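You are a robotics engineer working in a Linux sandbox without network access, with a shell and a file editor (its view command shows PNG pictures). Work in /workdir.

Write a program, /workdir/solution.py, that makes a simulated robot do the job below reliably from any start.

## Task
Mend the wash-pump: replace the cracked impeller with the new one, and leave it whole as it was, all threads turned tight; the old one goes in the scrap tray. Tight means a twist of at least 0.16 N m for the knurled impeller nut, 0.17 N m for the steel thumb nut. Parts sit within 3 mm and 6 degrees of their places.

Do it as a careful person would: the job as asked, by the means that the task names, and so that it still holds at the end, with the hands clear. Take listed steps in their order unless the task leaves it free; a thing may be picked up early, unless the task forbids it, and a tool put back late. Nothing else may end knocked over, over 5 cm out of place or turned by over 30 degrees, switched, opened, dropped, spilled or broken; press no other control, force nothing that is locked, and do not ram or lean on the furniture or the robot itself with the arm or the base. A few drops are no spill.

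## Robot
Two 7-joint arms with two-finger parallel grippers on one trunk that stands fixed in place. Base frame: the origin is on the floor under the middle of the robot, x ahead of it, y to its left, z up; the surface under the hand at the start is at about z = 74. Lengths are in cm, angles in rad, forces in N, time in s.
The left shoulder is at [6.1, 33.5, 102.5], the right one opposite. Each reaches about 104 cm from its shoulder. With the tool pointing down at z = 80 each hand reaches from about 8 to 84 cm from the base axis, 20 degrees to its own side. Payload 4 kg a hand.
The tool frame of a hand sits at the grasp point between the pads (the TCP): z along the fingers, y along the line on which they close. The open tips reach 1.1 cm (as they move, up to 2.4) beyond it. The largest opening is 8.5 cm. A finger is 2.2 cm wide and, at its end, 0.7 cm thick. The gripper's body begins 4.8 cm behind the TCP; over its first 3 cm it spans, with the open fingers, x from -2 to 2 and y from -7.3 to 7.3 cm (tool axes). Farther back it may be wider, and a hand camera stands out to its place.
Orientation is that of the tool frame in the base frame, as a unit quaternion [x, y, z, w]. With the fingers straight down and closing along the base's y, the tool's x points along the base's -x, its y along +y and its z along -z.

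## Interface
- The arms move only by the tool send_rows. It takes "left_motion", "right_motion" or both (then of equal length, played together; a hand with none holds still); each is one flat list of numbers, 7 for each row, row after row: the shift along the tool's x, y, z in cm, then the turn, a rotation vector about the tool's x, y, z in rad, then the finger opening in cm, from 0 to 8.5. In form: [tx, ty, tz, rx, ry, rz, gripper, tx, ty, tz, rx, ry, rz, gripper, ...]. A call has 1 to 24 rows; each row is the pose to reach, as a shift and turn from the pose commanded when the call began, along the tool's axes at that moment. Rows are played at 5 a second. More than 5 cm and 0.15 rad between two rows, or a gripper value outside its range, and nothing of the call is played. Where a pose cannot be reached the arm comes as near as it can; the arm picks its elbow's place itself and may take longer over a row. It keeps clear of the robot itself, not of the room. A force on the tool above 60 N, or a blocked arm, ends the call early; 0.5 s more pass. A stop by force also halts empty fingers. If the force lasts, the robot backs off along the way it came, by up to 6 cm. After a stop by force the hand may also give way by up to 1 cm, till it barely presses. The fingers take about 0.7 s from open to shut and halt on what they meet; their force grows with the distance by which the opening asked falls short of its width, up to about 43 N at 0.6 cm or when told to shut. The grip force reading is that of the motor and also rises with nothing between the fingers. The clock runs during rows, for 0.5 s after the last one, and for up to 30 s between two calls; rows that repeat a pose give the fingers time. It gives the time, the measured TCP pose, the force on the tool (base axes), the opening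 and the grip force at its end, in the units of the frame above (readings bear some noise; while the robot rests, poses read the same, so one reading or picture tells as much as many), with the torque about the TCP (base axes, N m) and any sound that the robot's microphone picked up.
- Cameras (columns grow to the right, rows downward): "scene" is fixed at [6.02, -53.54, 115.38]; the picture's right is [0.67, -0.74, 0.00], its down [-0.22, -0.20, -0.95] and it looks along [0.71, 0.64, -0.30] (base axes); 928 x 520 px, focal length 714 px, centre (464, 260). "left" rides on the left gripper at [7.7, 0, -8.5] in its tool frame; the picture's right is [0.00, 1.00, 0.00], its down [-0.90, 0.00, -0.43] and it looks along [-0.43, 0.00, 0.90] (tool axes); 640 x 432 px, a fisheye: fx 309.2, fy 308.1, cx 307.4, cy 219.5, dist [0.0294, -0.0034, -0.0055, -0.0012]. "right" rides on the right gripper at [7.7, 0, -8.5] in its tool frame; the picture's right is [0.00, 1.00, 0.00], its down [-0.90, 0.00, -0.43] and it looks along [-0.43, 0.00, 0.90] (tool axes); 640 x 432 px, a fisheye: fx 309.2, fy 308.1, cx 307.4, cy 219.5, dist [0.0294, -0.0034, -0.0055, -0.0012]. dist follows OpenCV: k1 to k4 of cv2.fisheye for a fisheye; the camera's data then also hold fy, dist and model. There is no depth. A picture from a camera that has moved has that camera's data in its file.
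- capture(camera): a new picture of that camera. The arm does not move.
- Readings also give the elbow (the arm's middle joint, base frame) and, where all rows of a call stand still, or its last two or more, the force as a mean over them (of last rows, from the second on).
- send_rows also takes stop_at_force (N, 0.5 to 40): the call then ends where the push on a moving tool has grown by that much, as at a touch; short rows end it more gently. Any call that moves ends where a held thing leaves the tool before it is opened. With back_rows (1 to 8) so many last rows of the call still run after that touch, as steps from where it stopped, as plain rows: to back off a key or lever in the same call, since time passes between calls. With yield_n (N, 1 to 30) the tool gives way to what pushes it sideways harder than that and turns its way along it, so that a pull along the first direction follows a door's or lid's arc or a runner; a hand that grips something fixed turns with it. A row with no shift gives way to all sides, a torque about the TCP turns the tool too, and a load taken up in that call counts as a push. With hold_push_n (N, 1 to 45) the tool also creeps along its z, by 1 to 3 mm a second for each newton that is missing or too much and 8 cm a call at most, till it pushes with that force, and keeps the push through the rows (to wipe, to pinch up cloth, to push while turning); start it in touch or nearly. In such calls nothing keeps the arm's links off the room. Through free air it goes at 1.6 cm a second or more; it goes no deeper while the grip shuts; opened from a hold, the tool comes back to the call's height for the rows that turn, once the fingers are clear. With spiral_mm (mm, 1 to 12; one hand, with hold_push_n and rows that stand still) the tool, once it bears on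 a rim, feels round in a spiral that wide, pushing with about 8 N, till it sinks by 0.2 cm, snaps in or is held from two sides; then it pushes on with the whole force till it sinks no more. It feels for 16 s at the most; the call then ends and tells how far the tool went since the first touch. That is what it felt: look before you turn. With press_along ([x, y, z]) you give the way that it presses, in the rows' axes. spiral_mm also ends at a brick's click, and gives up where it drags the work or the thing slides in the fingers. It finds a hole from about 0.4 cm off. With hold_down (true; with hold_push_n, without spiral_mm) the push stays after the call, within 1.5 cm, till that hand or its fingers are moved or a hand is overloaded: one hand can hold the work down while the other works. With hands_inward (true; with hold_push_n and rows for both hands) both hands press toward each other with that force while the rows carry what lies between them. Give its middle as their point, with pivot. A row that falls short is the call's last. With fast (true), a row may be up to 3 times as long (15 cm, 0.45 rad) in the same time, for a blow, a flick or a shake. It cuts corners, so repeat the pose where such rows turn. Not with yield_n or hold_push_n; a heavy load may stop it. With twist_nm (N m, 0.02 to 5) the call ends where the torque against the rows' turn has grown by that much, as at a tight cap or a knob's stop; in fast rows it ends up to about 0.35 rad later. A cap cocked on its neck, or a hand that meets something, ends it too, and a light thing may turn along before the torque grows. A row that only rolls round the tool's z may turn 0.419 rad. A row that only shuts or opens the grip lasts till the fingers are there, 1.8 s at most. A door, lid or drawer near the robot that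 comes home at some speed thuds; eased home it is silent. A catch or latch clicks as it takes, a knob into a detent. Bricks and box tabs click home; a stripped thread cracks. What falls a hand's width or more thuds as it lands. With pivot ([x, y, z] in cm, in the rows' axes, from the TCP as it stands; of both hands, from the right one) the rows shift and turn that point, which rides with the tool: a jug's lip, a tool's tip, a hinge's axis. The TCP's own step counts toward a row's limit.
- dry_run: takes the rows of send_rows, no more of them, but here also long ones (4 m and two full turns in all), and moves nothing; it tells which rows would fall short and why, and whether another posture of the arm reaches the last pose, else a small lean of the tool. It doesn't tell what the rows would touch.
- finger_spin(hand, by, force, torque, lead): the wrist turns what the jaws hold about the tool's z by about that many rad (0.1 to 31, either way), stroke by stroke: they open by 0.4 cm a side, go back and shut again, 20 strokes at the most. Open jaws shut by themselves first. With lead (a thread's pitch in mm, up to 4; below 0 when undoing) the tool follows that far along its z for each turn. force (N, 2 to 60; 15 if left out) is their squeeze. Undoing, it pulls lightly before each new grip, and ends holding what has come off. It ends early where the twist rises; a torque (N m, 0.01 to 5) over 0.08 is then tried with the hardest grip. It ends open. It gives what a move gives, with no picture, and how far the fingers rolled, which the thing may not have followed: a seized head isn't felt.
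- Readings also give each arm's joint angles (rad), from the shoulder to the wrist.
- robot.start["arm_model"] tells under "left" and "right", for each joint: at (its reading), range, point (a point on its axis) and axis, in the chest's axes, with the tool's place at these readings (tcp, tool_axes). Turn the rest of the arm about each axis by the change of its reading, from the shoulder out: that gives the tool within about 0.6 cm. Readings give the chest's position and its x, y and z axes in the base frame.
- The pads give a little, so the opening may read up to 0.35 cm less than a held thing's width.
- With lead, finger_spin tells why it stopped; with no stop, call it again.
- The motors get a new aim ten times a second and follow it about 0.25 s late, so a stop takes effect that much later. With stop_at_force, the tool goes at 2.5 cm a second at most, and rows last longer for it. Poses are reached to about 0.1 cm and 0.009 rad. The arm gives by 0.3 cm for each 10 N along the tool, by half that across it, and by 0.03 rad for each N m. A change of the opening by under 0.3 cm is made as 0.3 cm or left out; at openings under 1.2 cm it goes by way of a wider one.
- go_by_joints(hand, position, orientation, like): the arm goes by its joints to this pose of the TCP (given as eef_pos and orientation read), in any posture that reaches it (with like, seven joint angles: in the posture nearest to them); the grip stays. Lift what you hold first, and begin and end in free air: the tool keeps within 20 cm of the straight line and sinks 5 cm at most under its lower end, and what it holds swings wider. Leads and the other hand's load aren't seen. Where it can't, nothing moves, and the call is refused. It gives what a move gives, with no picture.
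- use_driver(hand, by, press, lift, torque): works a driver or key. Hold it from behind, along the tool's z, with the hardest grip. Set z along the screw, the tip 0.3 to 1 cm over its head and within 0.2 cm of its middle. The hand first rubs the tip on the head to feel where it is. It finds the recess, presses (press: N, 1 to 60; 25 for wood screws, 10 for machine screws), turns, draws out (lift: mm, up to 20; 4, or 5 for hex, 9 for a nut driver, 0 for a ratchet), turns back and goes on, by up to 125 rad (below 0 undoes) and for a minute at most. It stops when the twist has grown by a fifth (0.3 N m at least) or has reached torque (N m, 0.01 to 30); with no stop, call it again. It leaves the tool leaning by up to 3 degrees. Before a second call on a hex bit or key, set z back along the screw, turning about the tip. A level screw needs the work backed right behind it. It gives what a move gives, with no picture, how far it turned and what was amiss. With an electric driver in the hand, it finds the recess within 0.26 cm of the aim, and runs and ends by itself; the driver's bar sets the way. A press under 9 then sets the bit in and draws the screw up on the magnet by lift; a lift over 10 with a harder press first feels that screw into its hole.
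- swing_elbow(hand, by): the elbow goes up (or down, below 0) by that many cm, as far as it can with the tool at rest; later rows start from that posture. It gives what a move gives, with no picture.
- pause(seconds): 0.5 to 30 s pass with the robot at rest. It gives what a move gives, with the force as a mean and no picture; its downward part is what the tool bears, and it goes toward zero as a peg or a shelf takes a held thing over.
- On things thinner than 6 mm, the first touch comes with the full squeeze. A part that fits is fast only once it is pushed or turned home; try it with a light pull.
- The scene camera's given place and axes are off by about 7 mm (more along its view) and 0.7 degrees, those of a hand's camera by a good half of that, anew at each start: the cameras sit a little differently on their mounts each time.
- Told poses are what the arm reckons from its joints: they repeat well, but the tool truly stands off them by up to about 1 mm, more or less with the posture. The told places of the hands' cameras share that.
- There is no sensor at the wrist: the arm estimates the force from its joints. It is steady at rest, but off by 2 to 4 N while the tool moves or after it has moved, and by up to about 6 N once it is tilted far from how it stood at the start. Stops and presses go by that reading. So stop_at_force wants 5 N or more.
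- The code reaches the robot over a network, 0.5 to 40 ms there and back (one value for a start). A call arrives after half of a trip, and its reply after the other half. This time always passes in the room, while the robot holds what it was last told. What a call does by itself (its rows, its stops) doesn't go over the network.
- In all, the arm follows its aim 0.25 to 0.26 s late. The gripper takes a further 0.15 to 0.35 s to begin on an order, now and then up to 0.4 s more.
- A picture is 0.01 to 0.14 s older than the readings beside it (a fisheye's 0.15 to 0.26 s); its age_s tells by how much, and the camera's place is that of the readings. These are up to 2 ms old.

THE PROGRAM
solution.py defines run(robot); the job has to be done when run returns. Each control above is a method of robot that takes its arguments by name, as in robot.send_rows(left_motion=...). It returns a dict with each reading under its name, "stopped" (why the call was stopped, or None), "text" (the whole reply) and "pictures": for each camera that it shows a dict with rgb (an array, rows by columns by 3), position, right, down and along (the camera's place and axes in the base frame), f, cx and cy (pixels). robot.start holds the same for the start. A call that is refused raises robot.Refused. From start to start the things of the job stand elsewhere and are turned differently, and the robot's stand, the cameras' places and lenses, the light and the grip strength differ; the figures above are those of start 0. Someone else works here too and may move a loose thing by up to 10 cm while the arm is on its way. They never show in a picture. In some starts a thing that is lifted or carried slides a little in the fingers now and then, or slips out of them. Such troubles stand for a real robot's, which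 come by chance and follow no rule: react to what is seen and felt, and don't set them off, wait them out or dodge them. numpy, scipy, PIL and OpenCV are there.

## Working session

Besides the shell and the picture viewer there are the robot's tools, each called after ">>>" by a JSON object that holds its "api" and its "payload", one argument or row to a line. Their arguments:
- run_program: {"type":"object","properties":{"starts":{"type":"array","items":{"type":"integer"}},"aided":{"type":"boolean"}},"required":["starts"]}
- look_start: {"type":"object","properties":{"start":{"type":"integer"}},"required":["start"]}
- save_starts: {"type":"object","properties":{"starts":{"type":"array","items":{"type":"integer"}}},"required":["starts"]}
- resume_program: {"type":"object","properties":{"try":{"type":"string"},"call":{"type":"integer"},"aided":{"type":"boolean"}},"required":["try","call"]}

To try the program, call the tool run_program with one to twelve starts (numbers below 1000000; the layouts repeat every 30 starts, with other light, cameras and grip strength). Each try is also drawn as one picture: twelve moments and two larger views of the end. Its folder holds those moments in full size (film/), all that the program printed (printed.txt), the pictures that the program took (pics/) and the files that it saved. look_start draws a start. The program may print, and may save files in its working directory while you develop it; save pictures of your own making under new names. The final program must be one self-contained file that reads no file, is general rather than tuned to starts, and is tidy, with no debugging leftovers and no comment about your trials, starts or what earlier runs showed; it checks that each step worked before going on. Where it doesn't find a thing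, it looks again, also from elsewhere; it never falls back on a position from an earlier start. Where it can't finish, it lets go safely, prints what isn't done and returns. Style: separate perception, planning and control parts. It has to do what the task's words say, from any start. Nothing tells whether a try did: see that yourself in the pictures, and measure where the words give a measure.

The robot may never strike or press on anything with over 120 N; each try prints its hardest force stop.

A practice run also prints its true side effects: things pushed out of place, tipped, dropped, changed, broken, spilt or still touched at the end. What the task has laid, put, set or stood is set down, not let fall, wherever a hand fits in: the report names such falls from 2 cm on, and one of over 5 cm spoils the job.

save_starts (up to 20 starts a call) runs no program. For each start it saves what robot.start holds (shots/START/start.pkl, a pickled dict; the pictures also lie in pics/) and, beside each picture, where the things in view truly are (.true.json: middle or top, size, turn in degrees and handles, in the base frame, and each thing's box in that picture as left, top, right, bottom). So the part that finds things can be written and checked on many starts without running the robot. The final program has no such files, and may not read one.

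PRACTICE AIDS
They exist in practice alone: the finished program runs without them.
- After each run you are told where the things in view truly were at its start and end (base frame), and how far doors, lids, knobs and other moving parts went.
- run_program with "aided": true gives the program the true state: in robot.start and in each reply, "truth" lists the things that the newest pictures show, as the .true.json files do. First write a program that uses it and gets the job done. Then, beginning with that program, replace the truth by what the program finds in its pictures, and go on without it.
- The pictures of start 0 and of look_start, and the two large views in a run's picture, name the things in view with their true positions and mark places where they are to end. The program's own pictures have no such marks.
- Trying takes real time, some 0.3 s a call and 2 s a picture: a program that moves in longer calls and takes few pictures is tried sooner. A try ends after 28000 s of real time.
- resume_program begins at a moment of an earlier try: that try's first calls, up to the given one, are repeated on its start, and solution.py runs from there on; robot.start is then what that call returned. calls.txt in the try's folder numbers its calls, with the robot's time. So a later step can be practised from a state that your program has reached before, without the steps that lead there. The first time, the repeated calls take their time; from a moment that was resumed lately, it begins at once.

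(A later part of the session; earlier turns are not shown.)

View /workdir/my/a.png

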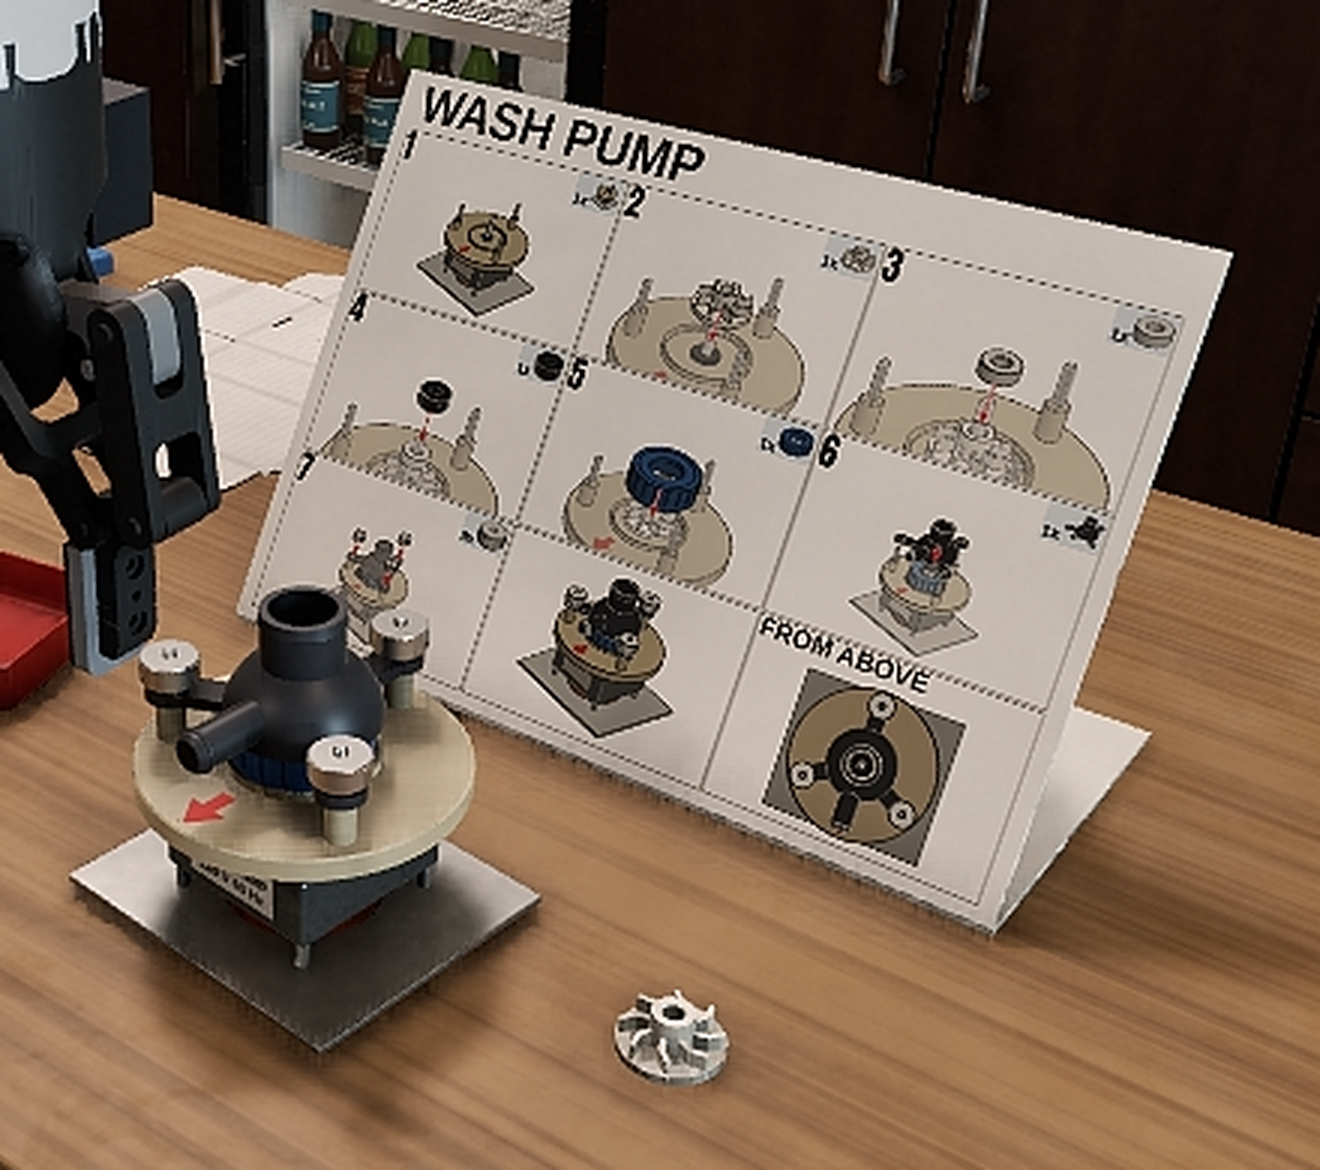

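View /workdir/my/b.png

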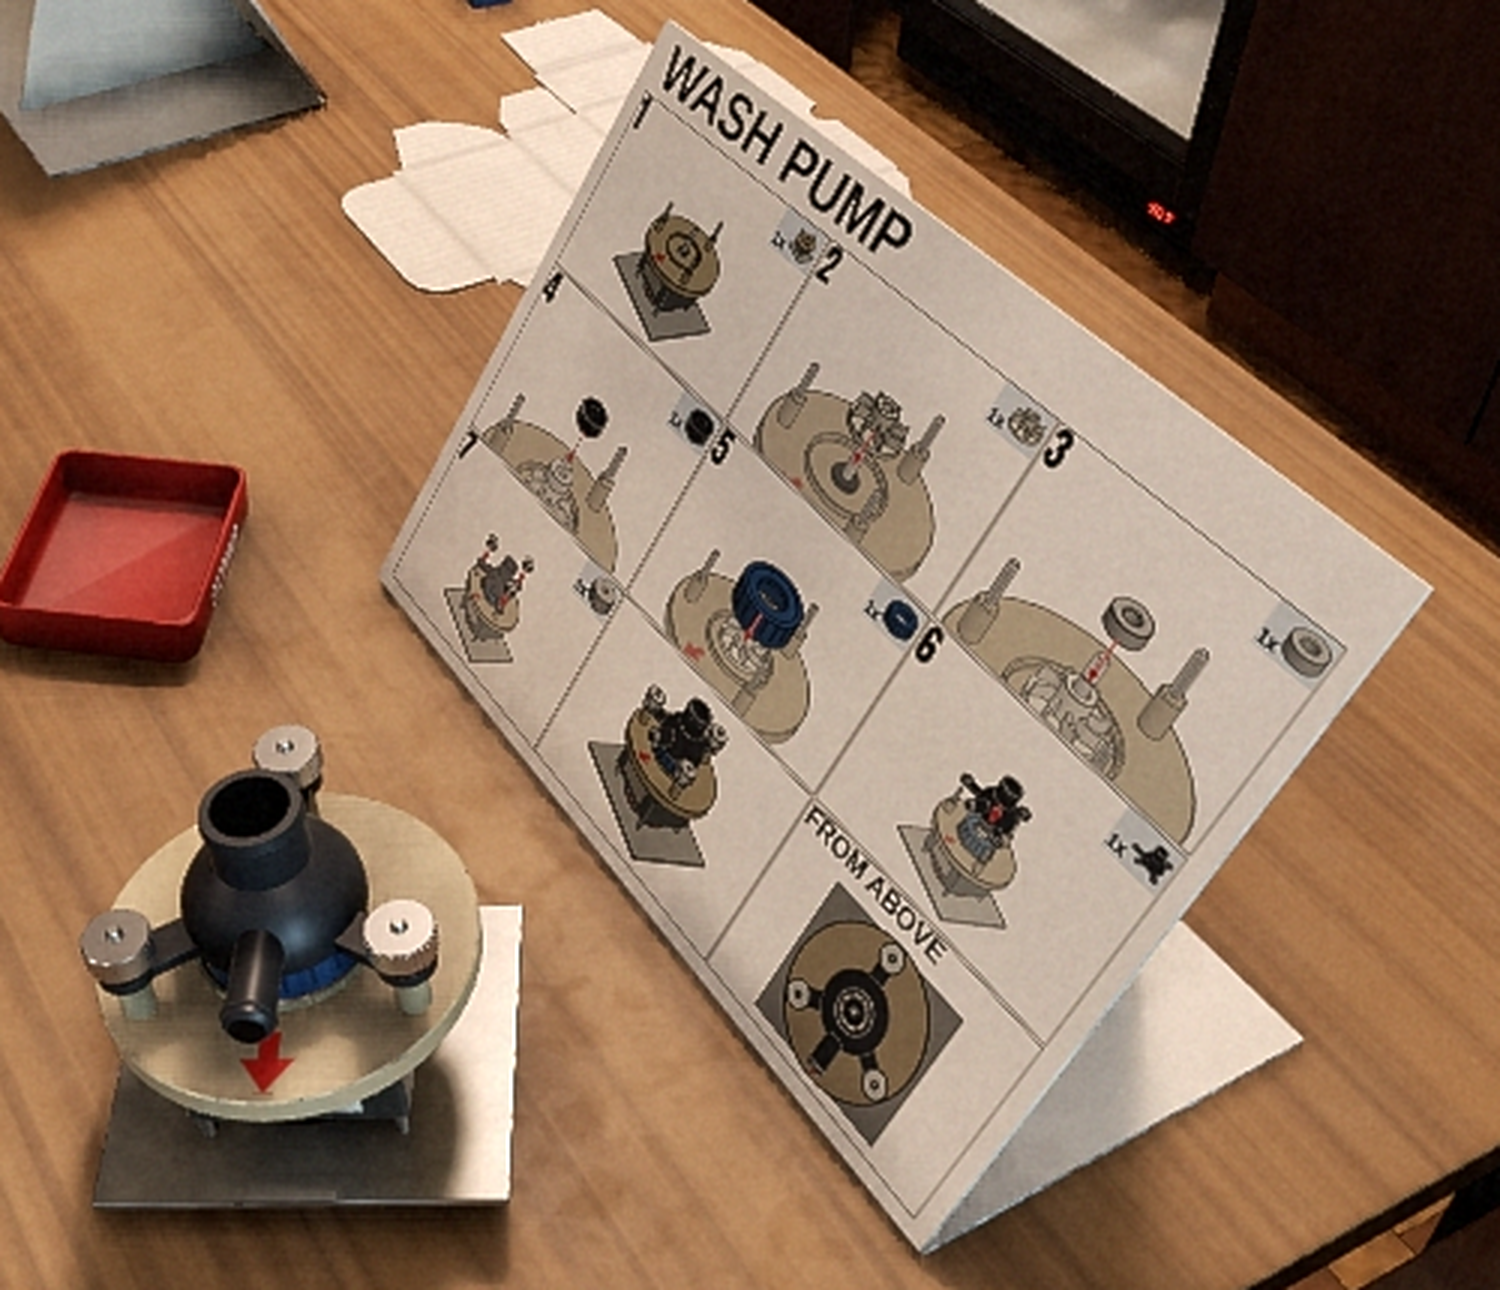

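```bash
cd /workdir; mkdir -p dev; cat > dev/base.py <<'EOF'
import math, os, json, pickle, time
import numpy as np
import cv2
from scipy.spatial.transform import Rotation as Rot

def Rz(a): return Rot.from_rotvec([0,0,a]).as_matrix()
def Ry(a): return Rot.from_rotvec([0,a,0]).as_matrix()
def Rx(a): return Rot.from_rotvec([a,0,0]).as_matrix()
DOWN=np.diag([-1.,1.,-1.])
def down(yaw=0.,pitch=0.): return Rz(yaw)@Ry(pitch)@DOWN

class Arm:
    def __init__(s,robot,hand,st):
        s.r=robot; s.h=hand; s.st=st; s.open=min(8.5,st['last'][hand+'_opening'])
    @property
    def last(s): return s.st['last']
    @property
    def p(s): return np.array(s.last[s.h+'_eef_pos'],float)
    @property
    def R(s): return Rot.from_quat(s.last[s.h+'_orientation']).as_matrix()
    @property
    def F(s): return np.array(s.last[s.h+'_wrist_force'],float)
    def show(s,tag=''):
        l=s.last;h=s.h
        print(tag,'t',l['t'],'p',l[h+'_eef_pos'],'F',l[h+'_wrist_force'],'M',l[h+'_moment'],'op',l[h+'_opening'],'gf',l[h+'_grip_force'],'q7',l[h+'_joint angles'][6],'stop',l['stopped'])
    def rows(s,rows,**k):
        r=s.r.send_rows(**{s.h+'_motion':[float(x) for row in rows for x in row]},**k)
        s.st['last']=r; s.open=rows[-1][6]
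        return r
    def call(s,name,**k):
        r=getattr(s.r,name)(**k); s.st['last']=r; return r
    def move(s,p=None,R=None,o=None,step=4.0,**k):
        p=s.p if p is None else np.array(p,float); R=s.R if R is None else R; o=s.open if o is None else o
        for _ in range(5):
            d=s.R.T@(p-s.p); w=Rot.from_matrix(s.R.T@R).as_rotvec()
            n=max(1,math.ceil(np.linalg.norm(d)/step),math.ceil(np.linalg.norm(w)/0.14))
            m=min(n,24)
            r=s.rows([list(d*i/n)+list(w*i/n)+[o] for i in range(1,m+1)],**k)
            if m==n or r['stopped']: break
        return r
    def grip(s,o):
        return s.rows([[0,0,0,0,0,0,o]])
    def pic(s):
        return s.r.capture(camera=s.h)
def truth(r,name): return [t for t in r['truth'] if t['name']==name]
EOF
cat > dev/e1.py <<'EOF'
def run(robot):
    print(os.getcwd(), os.listdir('.'), os.path.exists('/workdir/dev/base.py'))
    st={'last':robot.start}
    print(robot.start['truth'])
    A=Arm(robot,'right',st)
    c=np.array(truth(robot.start,'diffuser ring')[0]['centre'])
    t0=time.time()
    r=A.move([c[0],c[1],100],down()); print(r['text']); print(r.keys(), r['pictures'].keys(), time.time()-t0)
    r=A.pic(); print(r['text']); print(r.keys(), r['pictures'].keys(), time.time()-t0)
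    print(r['truth'])
    r=A.move([c[0],c[1],92],down()); A.show(); A.pic()
    r=A.move([c[0]-4,c[1],92],down()); A.show(); A.pic()
    n=np.array(truth(robot.start,'new impeller')[0]['centre'])
    r=A.move([n[0],n[1],100],down()); A.show(); A.pic()
    r=A.move([n[0],n[1],79],down()); A.show(); A.pic()
    r=A.move([n[0]-3,n[1],77],down()); A.show(); A.pic()
    r=A.move([n[0],n[1],100],down()); A.show()
    r=A.move([c[0]+3,c[1]+10,102],down(0,-0.5)); A.show(); A.pic()
    print(time.time()-t0)
EOF
cat dev/base.py dev/e1.py > solution.py
```

```text
(no output)
```

>>> {"api": "run_program", "payload": {
  "starts": [2],
  "aided": true
}}

```text
start 2: the program ran to its end; ended at 13 s after 15 calls; force stops 0; side effects: none; picture: runs/003_start2/film.png
truly, at the start (base frame, cm): wash pump motor middle [69.0, -22.0, 80.0], turned -96.0 degrees; new impeller middle [71.1, -39.2, 74.9], turned -81.0 degrees; diffuser ring middle [69.0, -22.0, 82.6], turned -96.0 degrees; pump cover middle [69.3, -22.0, 86.2], turned -96.0 degrees; steel thumb nut middle [74.8, -22.6, 84.9], turned -96.0 degrees; steel thumb nut middle [66.7, -16.7, 84.9], turned -96.0 degrees; steel thumb nut middle [65.6, -26.7, 84.9], turned -96.0 degrees; scrap top [74.3, 5.1, 74.4], turned -79.0 degrees
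truly, at the end (base frame, cm): wash pump motor middle [69.0, -22.0, 80.0], turned -96.0 degrees; new impeller middle [71.1, -39.2, 74.9], turned -81.0 degrees; diffuser ring middle [69.0, -22.0, 82.6], turned -96.0 degrees; pump cover middle [69.3, -22.0, 86.2], turned -96.0 degrees; knurled impeller nut middle [69.0, -22.0, 85.1], turned -96.0 degrees; steel thumb nut middle [74.8, -22.6, 84.9], turned -96.0 degrees; steel thumb nut middle [66.7, -16.7, 84.9], turned -96.0 degrees; steel thumb nut middle [65.6, -26.7, 84.9], turned -96.0 degrees; scrap top [74.3, 5.1, 74.4], turned -79.0 degrees; scrap tray middle [74.3, 5.1, 75.4], turned -79.0 degrees; wash pump leaflet middle [94.8, -25.2, 87.3], turned -89.0 degrees; white mailer tuck flap middle [96.3, 12.0, 74.1], turned to -0.0 degrees (shut 90.0, open 0.0); white mailer left lid wing middle [102.8, 3.4, 74.1], turned to 0.0 degrees (shut 90.0, open 0.0)
truly, parts that move: white mailer tuck flap turns from 90 (shut) to 0 (open) degrees: -0 at the start, -0 to -0 on the way, -0 at the end; white mailer left lid wing turns from 90 (shut) to 0 (open) degrees: 0 at the start, 0 to 0 on the way, 0 at the end
nt angles', 'right_elbow', "right joints allow a turn about the tool's z of", 'chest position', 'chest axes', 'truth', 'pictures']) dict_keys([]) 1.496077299118042
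taken
dict_keys(['stopped', 'text', 'taken', 'truth', 'pictures']) dict_keys(['right']) 2.532090425491333
[{'name': 'wash pump motor', 'centre': [69.0, -22.0, 80.0], 'size': [15.6, 14.4, 11.9], 'yaw': -96.0, 'tilt': 0, 'foot_top_z': [74.0, 85.9]}, {'name': 'new impeller', 'centre': [71.1, -39.2, 74.9], 'size': [4.4, 4.2, 1.8], 'yaw': -81.0, 'tilt': 0, 'foot_top_z': [74.0, 75.8]}, {'name': 'diffuser ring', 'centre': [69.0, -22.0, 82.6], 'size': [6.0, 6.0, 2.0], 'yaw': -96.0, 'tilt': 0, 'foot_top_z': [81.6, 83.6]}, {'name': 'pump cover', 'centre': [69.3, -22.0, 86.2], 'size': [12.2, 13.3, 5.2], 'yaw': -96.0, 'tilt': 0, 'foot_top_z': [83.6, 88.8]}, {'name': 'knurled impeller nut', 'centre': [69.0, -22.0, 85.1], 'size': [2.4, 2.3, 1.3], 'yaw': -96.0, 'tilt': 0, 'foot_top_z': [84.5, 85.8]}, {'name': 'steel thumb nut', 'centre': [74.8, -22.6, 84.9], 'size': [2.5, 2.4, 1.4], 'yaw': -96.0, 'tilt': 0, 'foot_top_z': [84.2, 85.6]}, {'name': 'steel thumb nut', 'centre': [66.7, -16.7, 84.9], 'size': [2.5, 2.4, 1.4], 'yaw': -96.0, 'tilt': 0, 'foot_top_z': [84.2, 85.6]}, {'name': 'steel thumb nut', 'centre': [65.6, -26.7, 84.9], 'size': [2.5, 2.4, 1.4], 'yaw': -96.0, 'tilt': 0, 'foot_top_z': [84.2, 85.6]}, {'name': 'scrap', 'top': [74.3, 5.1, 74.4], 'size': [11.4, 9.4], 'yaw': -79.0}, {'name': 'wash pump leaflet', 'centre': [94.8, -25.2, 87.3], 'size': [42.0, 19.3, 26.5], 'yaw': -89.0, 'tilt': 0, 'foot_top_z': [74.0, 100.5]}, {'name': 'scrap tray', 'centre': [74.3, 5.1, 75.4], 'size': [12.0, 10.0, 2.8], 'yaw': -79.0, 'tilt': 0, 'foot_top_z': [74.0, 76.8]}]
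 t 2.9 p [69.04, -22.0, 92.01] F [0.4, -2.1, 5.5] M [0.23, -0.17, 0.12] op 8.52 gf 0.0 q7 2.557 stop None
 t 4.0 p [64.99, -22.03, 92.04] F [-0.2, -0.5, 1.6] M [0.01, -0.15, -0.01] op 8.52 gf 0.1 q7 2.442 stop None
 t 5.5 p [71.06, -39.17, 99.92] F [-1.1, -0.7, 2.1] M [0.0, -0.32, 0.11] op 8.52 gf 0.2 q7 2.995 stop None
 t 7.2 p [71.23, -39.44, 79.07] F [0.3, -0.2, 4.4] M [-0.05, 0.1, 0.1] op 8.52 gf 0.1 q7 2.773 stop None
 t 8.2 p [68.05, -39.12, 76.93] F [0.7, -2.8, 3.8] M [0.38, 0.03, 0.07] op 8.52 gf 0.0 q7 2.683 stop None
 t 10.6 p [71.14, -39.35, 100.03] F [-0.1, 0.4, 3.3] M [-0.19, 0.04, 0.07] op 8.52 gf 0.0 q7 2.986 stop None
 t 12.7 p [72.04, -11.86, 102.0] F [1.4, 0.8, 3.7] M [-0.16, 0.38, -0.02] op 8.52 gf 0.0 q7 2.178 stop None
16.23906898498535
```

```bash
cd /workdir; ls -R runs/003_start2 | head -60; cat runs/003_start2/printed.txt | cut -c1-600 | head -40; cat runs/003_start2/calls.txt | cut -c1-200
```

```text
runs/003_start2:
calls.txt
film
film.png
pics
printed.txt
solution.py

runs/003_start2/film:
00_0s.png
01_0s.png
02_6s.png
03_6s.png
04_6s.png
05_6s.png
06_11s.png
07_11s.png
08_11s.png
09_11s.png
10_13s.png
11_13s.png

runs/003_start2/pics:
000_left.json
000_left.png
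000_right.json
000_right.png
000_scene.json
000_scene.png
002_right.json
002_right.png
004_right.json
004_right.png
006_right.json
006_right.png
009_right.json
009_right.png
011_right.json
011_right.png
013_right.json
013_right.png
017_right.json
017_right.png
/workdir/runs/003_start2 ['.link', 'solution.py', 'printed.txt', 'pics'] True
[{'name': 'wash pump motor', 'centre': [69.0, -22.0, 80.0], 'size': [15.6, 14.4, 11.9], 'yaw': -96.0, 'tilt': 0, 'foot_top_z': [74.0, 85.9]}, {'name': 'new impeller', 'centre': [71.1, -39.2, 74.9], 'size': [4.4, 4.2, 1.8], 'yaw': -81.0, 'tilt': 0, 'foot_top_z': [74.0, 75.8]}, {'name': 'diffuser ring', 'centre': [69.0, -22.0, 82.6], 'size': [6.0, 6.0, 2.0], 'yaw': -96.0, 'tilt': 0, 'foot_top_z': [81.6, 83.6]}, {'name': 'pump cover', 'centre': [69.3, -22.0, 86.2], 'size': [12.2, 13.3, 5.2], 'yaw': -96.0, 'tilt': 0, 'foot_top_z': [83.6, 88.8]}, {'name': 'steel thumb nut', 'centre': [74.8, -22.6, 
t: 2.0
left_eef_pos: [37.6, 1.22, 111.63]
left_orientation: [-0.001, 1.0, 0.0, 0.0]
left_wrist_force: [-0.7, 0.2, -1.1]
left_moment: [-0.14, -0.01, 0.05]
left_opening: 8.52
left_grip_force: 0.1
left_joint angles: [0.829, 0.323, 0.068, 1.243, -0.021, 1.578, 2.374]
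left_elbow: [15.4, 23.5, 142.4]
right_eef_pos: [69.02, -21.96, 99.96]
right_orientation: [0.0, 1.0, 0.0, -0.003]
right_wrist_force: [1.7, -0.9, 2.3]
right_moment: [0.08, 0.18, 0.04]
right_opening: 8.52
right_grip_force: 0.1
right_joint angles: [-0.068, 1.056, -1.15, 0.59, 0.948, 1.789, 2.663]
right_elbow: [42.21, -36.39, 123.7]
right joints allow a turn about the tool's z of: [5.934, -0.349]
chest position: [-0.01, 0.02, 102.49]
chest axes: [[1.0, 0.0, 0.0], [0.0, 1.0, 0.0], [0.0, 0.0, 1.0]]
dict_keys(['stopped', 'text', 't', 'left_eef_pos', 'left_orientation', 'left_wrist_force', 'left_moment', 'left_opening', 'left_grip_force', 'left_joint angles', 'left_elbow', 'right_eef_pos', 'right_orientation', 'right_wrist_force', 'right_moment', 'right_opening', 'right_grip_force', 'right_joint angles', 'right_elbow', "right joints allow a turn about the tool's z of", 'chest position', 'chest axes', 'truth', 'pictures']) dict_keys([]) 1.496077299118042
taken
dict_keys(['stopped', 'text', 'taken', 'truth', 'pictures']) dict_keys(['right']) 2.532090425491333
[{'name': 'wash pump motor', 'centre': [69.0, -22.0, 80.0], 'size': [15.6, 14.4, 11.9], 'yaw': -96.0, 'tilt': 0, 'foot_top_z': [74.0, 85.9]}, {'name': 'new impeller', 'centre': [71.1, -39.2, 74.9], 'size': [4.4, 4.2, 1.8], 'yaw': -81.0, 'tilt': 0, 'foot_top_z': [74.0, 75.8]}, {'name': 'diffuser ring', 'centre': [69.0, -22.0, 82.6], 'size': [6.0, 6.0, 2.0], 'yaw': -96.0, 'tilt': 0, 'foot_top_z': [81.6, 83.6]}, {'name': 'pump cover', 'centre': [69.3, -22.0, 86.2], 'size': [12.2, 13.3, 5.2], 'yaw': -96.0, 'tilt': 0, 'foot_top_z': [83.6, 88.8]}, {'name': 'knurled impeller nut', 'centre': [69.0, -2
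 t 2.9 p [69.04, -22.0, 92.01] F [0.4, -2.1, 5.5] M [0.23, -0.17, 0.12] op 8.52 gf 0.0 q7 2.557 stop None
 t 4.0 p [64.99, -22.03, 92.04] F [-0.2, -0.5, 1.6] M [0.01, -0.15, -0.01] op 8.52 gf 0.1 q7 2.442 stop None
 t 5.5 p [71.06, -39.17, 99.92] F [-1.1, -0.7, 2.1] M [0.0, -0.32, 0.11] op 8.52 gf 0.2 q7 2.995 stop None
 t 7.2 p [71.23, -39.44, 79.07] F [0.3, -0.2, 4.4] M [-0.05, 0.1, 0.1] op 8.52 gf 0.1 q7 2.773 stop None
 t 8.2 p [68.05, -39.12, 76.93] F [0.7, -2.8, 3.8] M [0.38, 0.03, 0.07] op 8.52 gf 0.0 q7 2.683 stop None
 t 10.6 p [71.14, -39.35, 100.03] F [-0.1, 0.4, 3.3] M [-0.19, 0.04, 0.07] op 8.52 gf 0.0 q7 2.986 stop None
 t 12.7 p [72.04, -11.86, 102.0] F [1.4, 0.8, 3.7] M [-0.16, 0.38, -0.02] op 8.52 gf 0.0 q7 2.178 stop None
16.23906898498535
1 2.0 s send_rows
2 2.0 s capture
3 2.9 s send_rows
4 2.9 s capture
5 4.0 s send_rows
6 4.0 s capture
7 5.5 s send_rows
8 5.5 s capture
9 7.2 s send_rows
10 7.2 s capture
11 8.2 s send_rows
12 8.2 s capture
13 10.6 s send_rows
14 12.7 s send_rows
15 12.7 s capture
```

View /workdir/runs/003_start2/film.png

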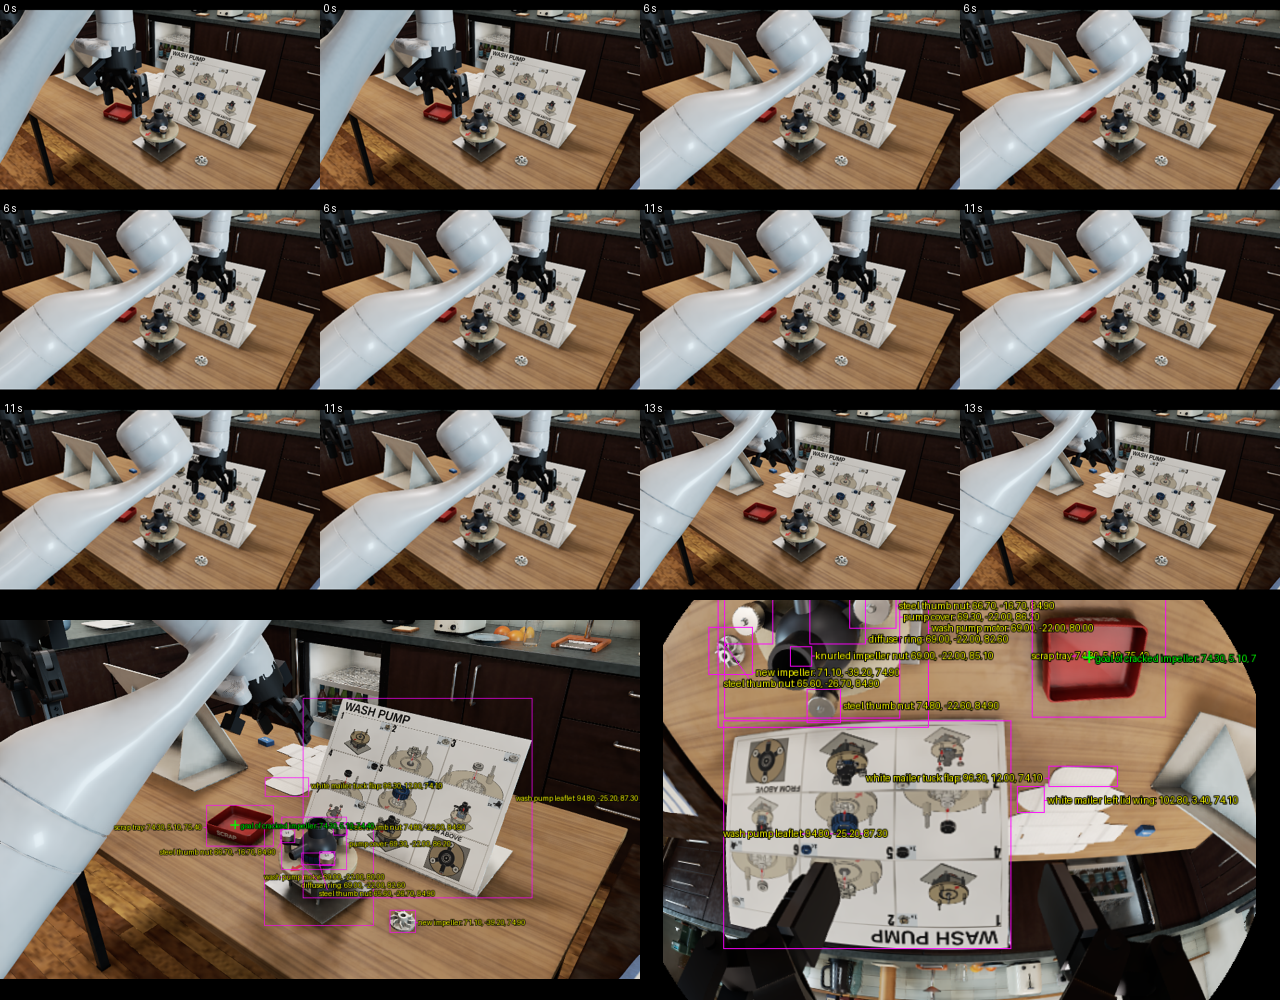

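```bash
cd /workdir; cat > my/mont.py <<'EOF'
import sys,glob,os
from PIL import Image, ImageDraw
# usage: mont.py out cols scale [crop=l,t,r,b] files...
out,cols,sc=sys.argv[1],int(sys.argv[2]),float(sys.argv[3]); a=sys.argv[4:]; crop=None
if a[0].startswith('crop='): crop=tuple(map(int,a[0][5:].split(','))); a=a[1:]
ims=[]
for f in a:
    im=Image.open(f).convert('RGB')
    if crop: im=im.crop(crop)
    im=im.resize((int(im.width*sc),int(im.height*sc)),Image.LANCZOS)
    ImageDraw.Draw(im).text((3,3),'/'.join(f.split('/')[-3::2]) if 'pics' in f else os.path.basename(f),fill=(255,255,0)); ims.append(im)
w=max(i.width for i in ims);h=max(i.height for i in ims)
W=Image.new('RGB',(w*cols,h*((len(ims)+cols-1)//cols)))
for i,im in enumerate(ims): W.paste(im,((i%cols)*w,(i//cols)*h))
W.save(out)
EOF
p=runs/003_start2/pics; python3 my/mont.py my/a.png 2 1.4 $p/002_right.png $p/004_right.png $p/006_right.png $p/009_right.png $p/011_right.png $p/013_right.png
```

```text
(no output)
```

View /workdir/my/a.png

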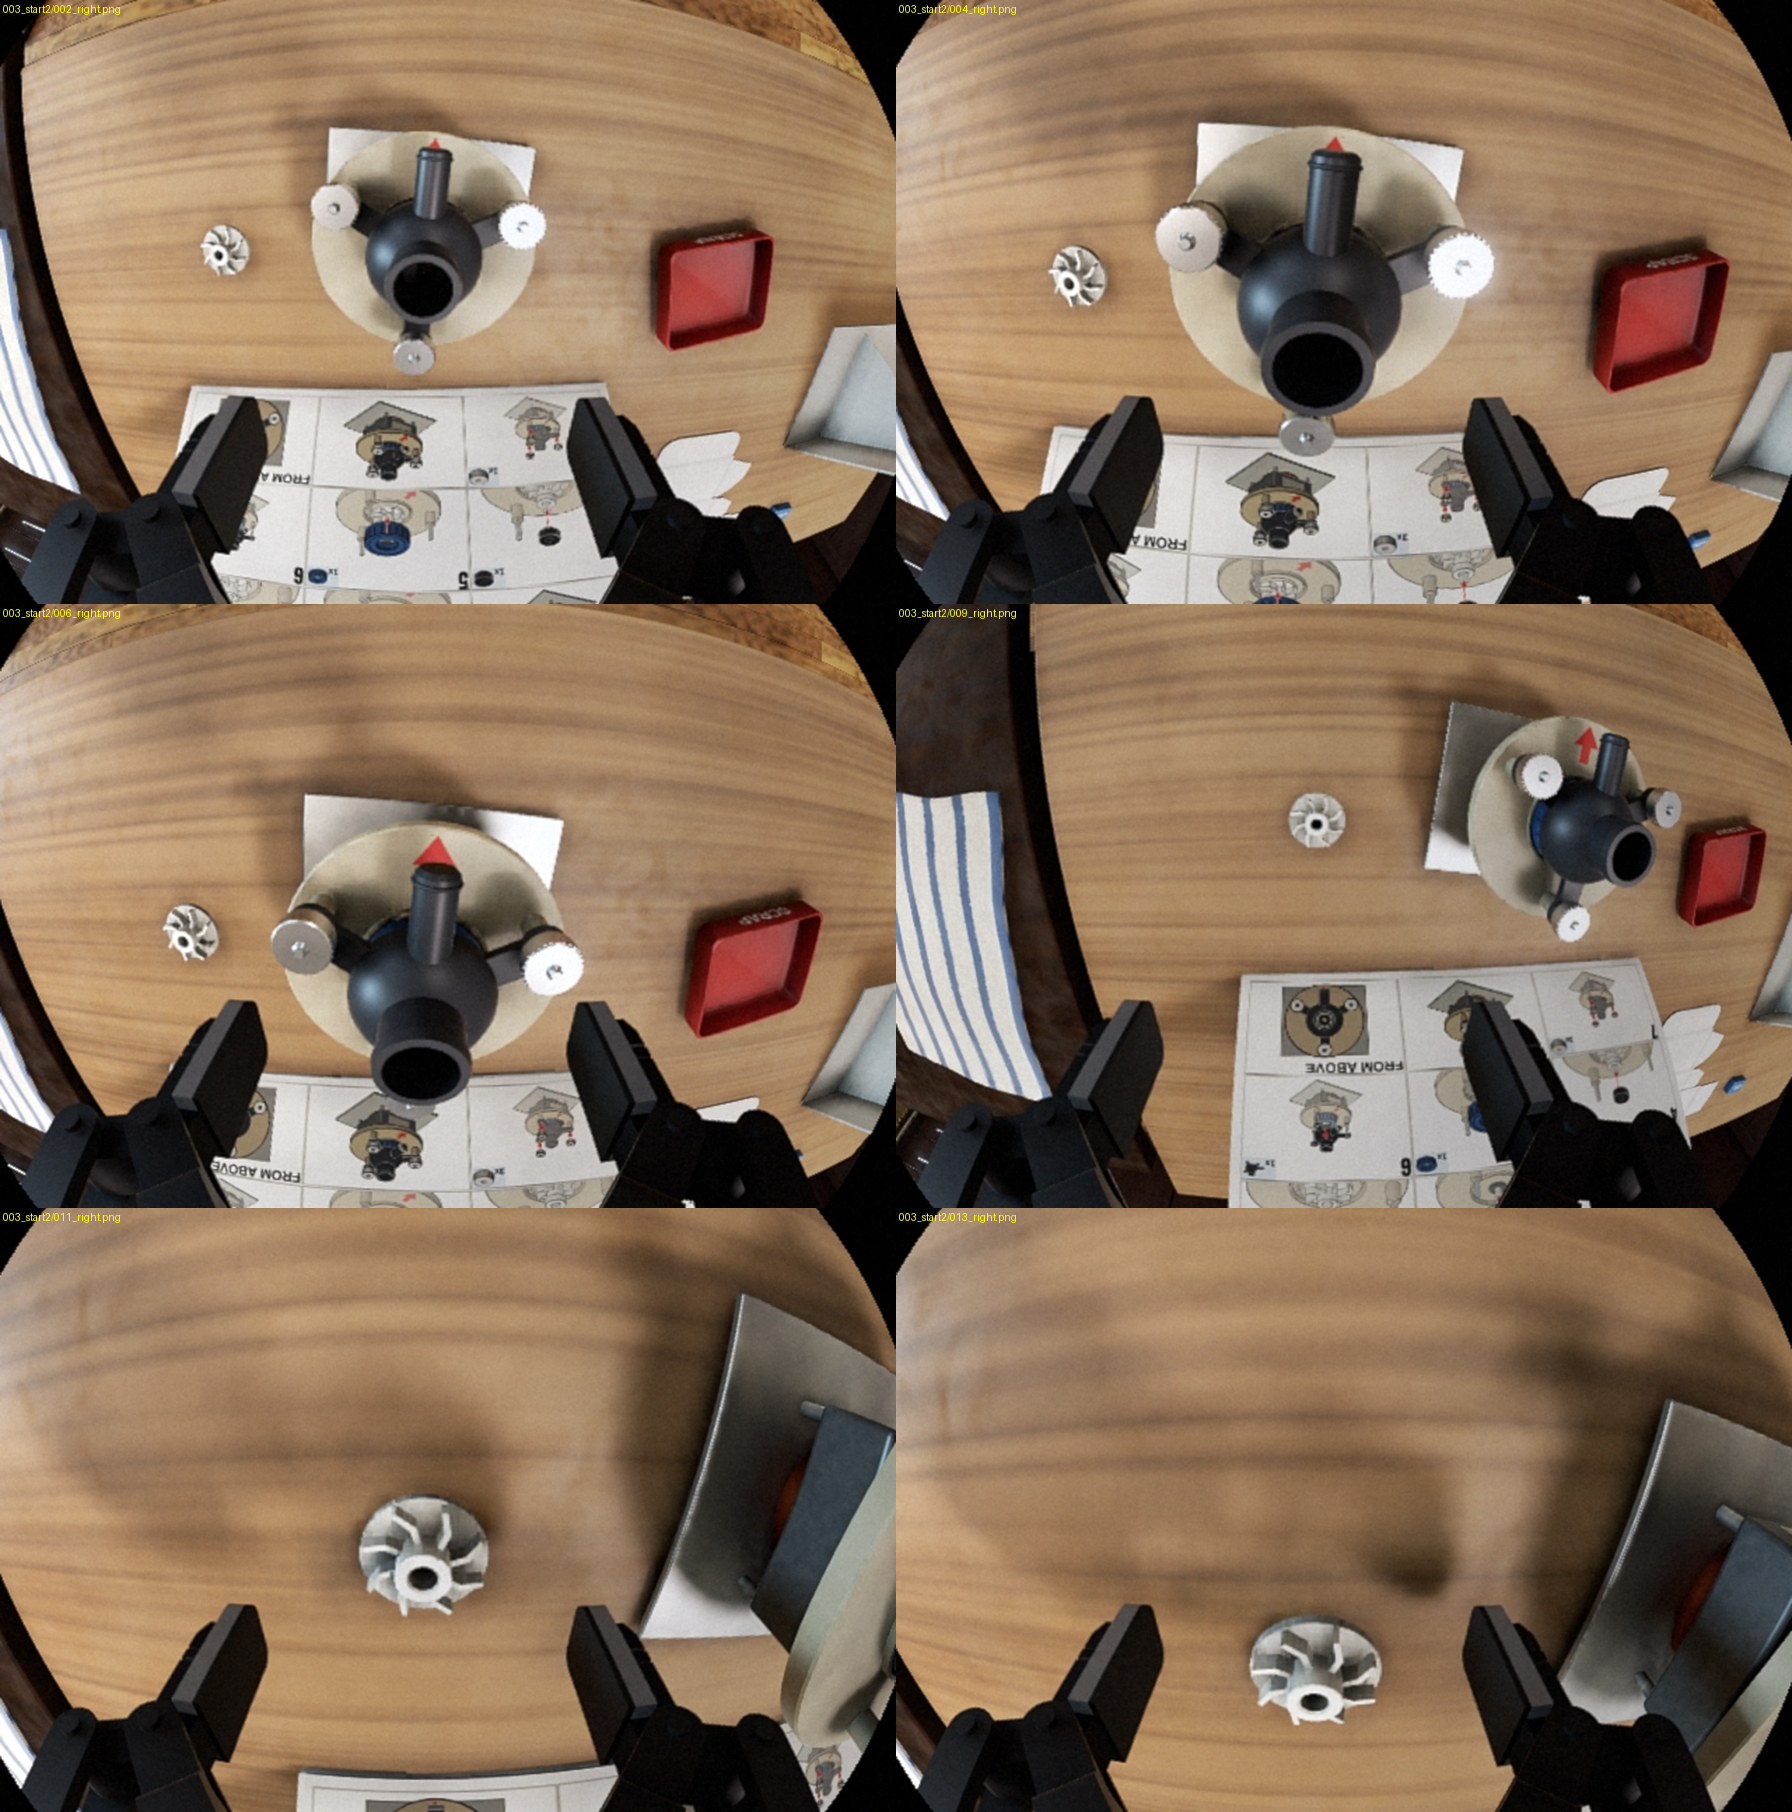

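```bash
cd /workdir; cat > dev/e2.py <<'EOF'
def brief(r):
    return ' | '.join(l for l in r['text'].split('\n') if not l.startswith(('left_','chest','right_','t:')))
def run(robot):
    st={'last':robot.start}
    A=Arm(robot,'right',st)
    c=np.array(truth(robot.start,'diffuser ring')[0]['centre'])
    nuts=[np.array(t['centre']) for t in truth(robot.start,'steel thumb nut')]
    t0=time.time()
    n=nuts[2]; a=math.atan2(*(n-c)[1::-1]); yaw=a%np.pi-np.pi; print(yaw)
    A.move([n[0],n[1],97],down(yaw),3.4)
    A.move([n[0],n[1],89.5],down(yaw)); A.move([n[0],n[1],89.5],down(yaw)); A.show(); A.pic()
    r=A.move([n[0],n[1],86.8],down(yaw),stop_at_force=8); A.show();  A.pic()
    A.grip(2.0); A.show('grip')
    for k in range(6):
        r=A.call('finger_spin',hand='right',by=-12,lead=-1.0,force=30)
        A.show('spin'); print(brief(r), time.time()-t0, Rot.from_matrix(A.R@DOWN.T).as_rotvec())
        r=A.pic(); print(truth(r,'steel thumb nut')[-1], truth(r,'wash pump motor'))
        if A.last['right_grip_force']>8: break
EOF
cat dev/base.py dev/e2.py > solution.py
```

```text
(no output)
```

>>> {"api": "run_program", "payload": {
  "starts": [2],
  "aided": true
}}

```text
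start 2: the program ran to its end; ended at 422 s after 19 calls; force stops 0; side effects: none; picture: runs/004_start2/film.png
truly, at the start (base frame, cm): wash pump motor middle [69.0, -22.0, 80.0], turned -96.0 degrees; new impeller middle [71.1, -39.2, 74.9], turned -81.0 degrees; diffuser ring middle [69.0, -22.0, 82.6], turned -96.0 degrees; pump cover middle [69.3, -22.0, 86.2], turned -96.0 degrees; steel thumb nut middle [74.8, -22.6, 84.9], turned -96.0 degrees; steel thumb nut middle [66.7, -16.7, 84.9], turned -96.0 degrees; steel thumb nut middle [65.6, -26.7, 84.9], turned -96.0 degrees; scrap top [74.3, 5.1, 74.4], turned -79.0 degrees
truly, at the end (base frame, cm): wash pump motor middle [69.0, -22.0, 80.0], turned -96.0 degrees; new impeller middle [71.1, -39.2, 74.9], turned -81.0 degrees; diffuser ring middle [69.1, -22.1, 82.6], turned -95.0 degrees; pump cover middle [69.3, -22.0, 86.2], turned -96.0 degrees; knurled impeller nut middle [69.0, -22.0, 85.1], turned -96.0 degrees; steel thumb nut middle [74.8, -22.6, 84.9], turned -96.0 degrees; steel thumb nut middle [66.7, -16.7, 84.9], turned -96.0 degrees; steel thumb nut middle [65.6, -26.7, 85.5], turned 44.0 degrees; scrap top [74.3, 5.1, 74.4], turned -79.0 degrees; wash pump leaflet middle [94.8, -25.2, 87.3], turned -89.0 degrees; scrap tray middle [74.3, 5.1, 75.4], turned -79.0 degrees
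0.0], 'size': [15.6, 14.4, 11.9], 'yaw': -96.0, 'tilt': 0, 'foot_top_z': [74.0, 85.9]}]
spin t 142.3 p [65.62, -26.65, 87.43] F [-0.6, -1.3, 4.2] M [0.11, -0.14, 0.11] op 3.6 gf 0.1 q7 2.505 stop None
fingers rolled: -12.008 | strokes: 5 377.6450135707855 [ 0.01202138 -0.00200356 -0.19634921]
{'name': 'steel thumb nut', 'centre': [65.6, -26.7, 85.3], 'size': [2.5, 2.4, 1.4], 'yaw': -156.0, 'tilt': 0, 'foot_top_z': [84.6, 86.0]} [{'name': 'wash pump motor', 'centre': [69.0, -22.0, 80.0], 'size': [15.6, 14.4, 11.9], 'yaw': -96.0, 'tilt': 0, 'foot_top_z': [74.0, 85.9]}]
spin t 212.4 p [65.58, -26.62, 87.61] F [0.7, -1.0, 2.8] M [0.3, 0.09, -0.08] op 3.6 gf 0.1 q7 2.018 stop None
fingers rolled: -12.008 | strokes: 5 546.706716299057 [ 0.012295    0.01024583 -0.7643389 ]
{'name': 'steel thumb nut', 'centre': [65.6, -26.7, 85.5], 'size': [2.5, 2.4, 1.4], 'yaw': 172.0, 'tilt': 0, 'foot_top_z': [84.8, 86.2]} [{'name': 'wash pump motor', 'centre': [69.0, -22.0, 80.0], 'size': [15.6, 14.4, 11.9], 'yaw': -96.0, 'tilt': 0, 'foot_top_z': [74.0, 85.9]}]
spin t 285.6 p [65.62, -26.61, 87.76] F [-0.1, -1.7, 2.1] M [0.24, -0.2, 0.09] op 3.6 gf 0.1 q7 0.618 stop None
fingers rolled: -8.814 | strokes: 7 712.9074704647064 [ 0.00254738  0.00764214 -2.35123161]
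{'name': 'steel thumb nut', 'centre': [65.6, -26.7, 85.5], 'size': [2.5, 2.4, 1.4], 'yaw': 44.0, 'tilt': 0, 'foot_top_z': [84.8, 86.2]} [{'name': 'wash pump motor', 'centre': [69.0, -22.0, 80.0], 'size': [15.6, 14.4, 11.9], 'yaw': -96.0, 'tilt': 0, 'foot_top_z': [74.0, 85.9]}]
spin t 353.6 p [65.55, -26.68, 87.86] F [0.0, -2.0, 2.7] M [0.23, -0.11, 0.14] op 3.6 gf 0.1 q7 0.616 stop None
fingers rolled: -7.243 | strokes: 8 877.4159958362579 [ 0.00763591 -0.0025453  -2.34676965]
{'name': 'steel thumb nut', 'centre': [65.6, -26.7, 85.5], 'size': [2.5, 2.4, 1.4], 'yaw': 44.0, 'tilt': 0, 'foot_top_z': [84.8, 86.2]} [{'name': 'wash pump motor', 'centre': [69.0, -22.0, 80.0], 'size': [15.6, 14.4, 11.9], 'yaw': -96.0, 'tilt': 0, 'foot_top_z': [74.0, 85.9]}]
spin t 421.9 p [65.55, -26.57, 87.98] F [1.3, -1.2, 2.7] M [0.03, 0.15, 0.06] op 3.6 gf 0.0 q7 1.126 stop None
fingers rolled: -6.789 | strokes: 8 1045.35817527771 [ 0.00684819 -0.01826184 -1.75770217]
{'name': 'steel thumb nut', 'centre': [65.6, -26.7, 85.5], 'size': [2.5, 2.4, 1.4], 'yaw': 44.0, 'tilt': 0, 'foot_top_z': [84.8, 86.2]} [{'name': 'wash pump motor', 'centre': [69.0, -22.0, 80.0], 'size': [15.6, 14.4, 11.9], 'yaw': -96.0, 'tilt': 0, 'foot_top_z': [74.0, 85.9]}]
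```

```bash
cd /workdir; cut -c1-260 runs/004_start2/printed.txt | head -12; cat runs/004_start2/calls.txt; ls runs/004_start2/pics | grep png; ps aux --sort=-%cpu | head -5 | cut -c1-200; p=runs/004_start2/pics; python3 my/mont.py my/a.png 3 1.0 $(ls $p/*right.png | tail -8)
```

```text
-2.197057764393652
 t 5.5 p [65.63, -26.75, 89.6] F [-1.0, -1.3, 2.0] M [0.05, -0.26, 0.08] op 3.44 gf 0.1 q7 0.504 stop None
 t 7.1 p [65.61, -26.66, 86.78] F [1.6, -0.8, 4.0] M [0.22, 0.14, 0.07] op 3.44 gf 0.0 q7 0.489 stop None
grip t 8.2 p [65.56, -26.7, 86.75] F [0.3, -2.0, 4.0] M [0.32, -0.1, 0.07] op 2.44 gf 17.8 q7 0.487 stop None
spin t 81.5 p [65.53, -26.66, 87.18] F [-2.7, -2.7, 3.1] M [0.4, -0.43, -0.08] op 3.68 gf 0.0 q7 0.175 stop None
fingers rolled: -12.008 | strokes: 6 225.78373789787292 [ 0.00564687 -0.         -2.77543887]
{'name': 'steel thumb nut', 'centre': [65.6, -26.7, 85.1], 'size': [2.5, 2.4, 1.4], 'yaw': -125.0, 'tilt': 0, 'foot_top_z': [84.4, 85.8]} [{'name': 'wash pump motor', 'centre': [69.0, -22.0, 80.0], 'size': [15.6, 14.4, 11.9], 'yaw': -96.0, 'tilt': 0, 'foot_top
spin t 142.3 p [65.62, -26.65, 87.43] F [-0.6, -1.3, 4.2] M [0.11, -0.14, 0.11] op 3.6 gf 0.1 q7 2.505 stop None
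fingers rolled: -12.008 | strokes: 5 377.6450135707855 [ 0.01202138 -0.00200356 -0.19634921]
{'name': 'steel thumb nut', 'centre': [65.6, -26.7, 85.3], 'size': [2.5, 2.4, 1.4], 'yaw': -156.0, 'tilt': 0, 'foot_top_z': [84.6, 86.0]} [{'name': 'wash pump motor', 'centre': [69.0, -22.0, 80.0], 'size': [15.6, 14.4, 11.9], 'yaw': -96.0, 'tilt': 0, 'foot_top
spin t 212.4 p [65.58, -26.62, 87.61] F [0.7, -1.0, 2.8] M [0.3, 0.09, -0.08] op 3.6 gf 0.1 q7 2.018 stop None
fingers rolled: -12.008 | strokes: 5 546.706716299057 [ 0.012295    0.01024583 -0.7643389 ]
1 3.8 s send_rows
2 4.8 s send_rows
3 5.5 s send_rows
4 5.5 s capture
5 7.1 s send_rows
6 7.1 s capture
7 8.2 s send_rows
8 81.5 s finger_spin
9 81.5 s capture
10 142.3 s finger_spin
11 142.4 s capture
12 212.4 s finger_spin
13 212.4 s capture
14 285.6 s finger_spin
15 285.6 s capture
16 353.6 s finger_spin
17 353.6 s capture
18 421.9 s finger_spin
19 421.9 s capture
000_left.png
000_right.png
000_scene.png
005_right.png
007_right.png
011_right.png
014_right.png
017_right.png
020_right.png
023_right.png
026_right.png
USER       PID %CPU %MEM    VSZ   RSS TTY      STAT START   TIME COMMAND
root         1  0.2  0.3  64692 12872 ?        S<Ll 07:40   0:17 /process_api --firecracker-init --addr 0.0.0.0:2024 --max-ws-buffer-size 32768 --block-local-connections --log-vsock-port 5002 --contro
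root      1313  0.0  0.0      0     0 ?        I    09:49   0:00 [kworker/0:0-virtio_vsock]
root      1219  0.0  0.0      0     0 ?        I    09:29   0:00 [kworker/1:0-mm_percpu_wq]
```

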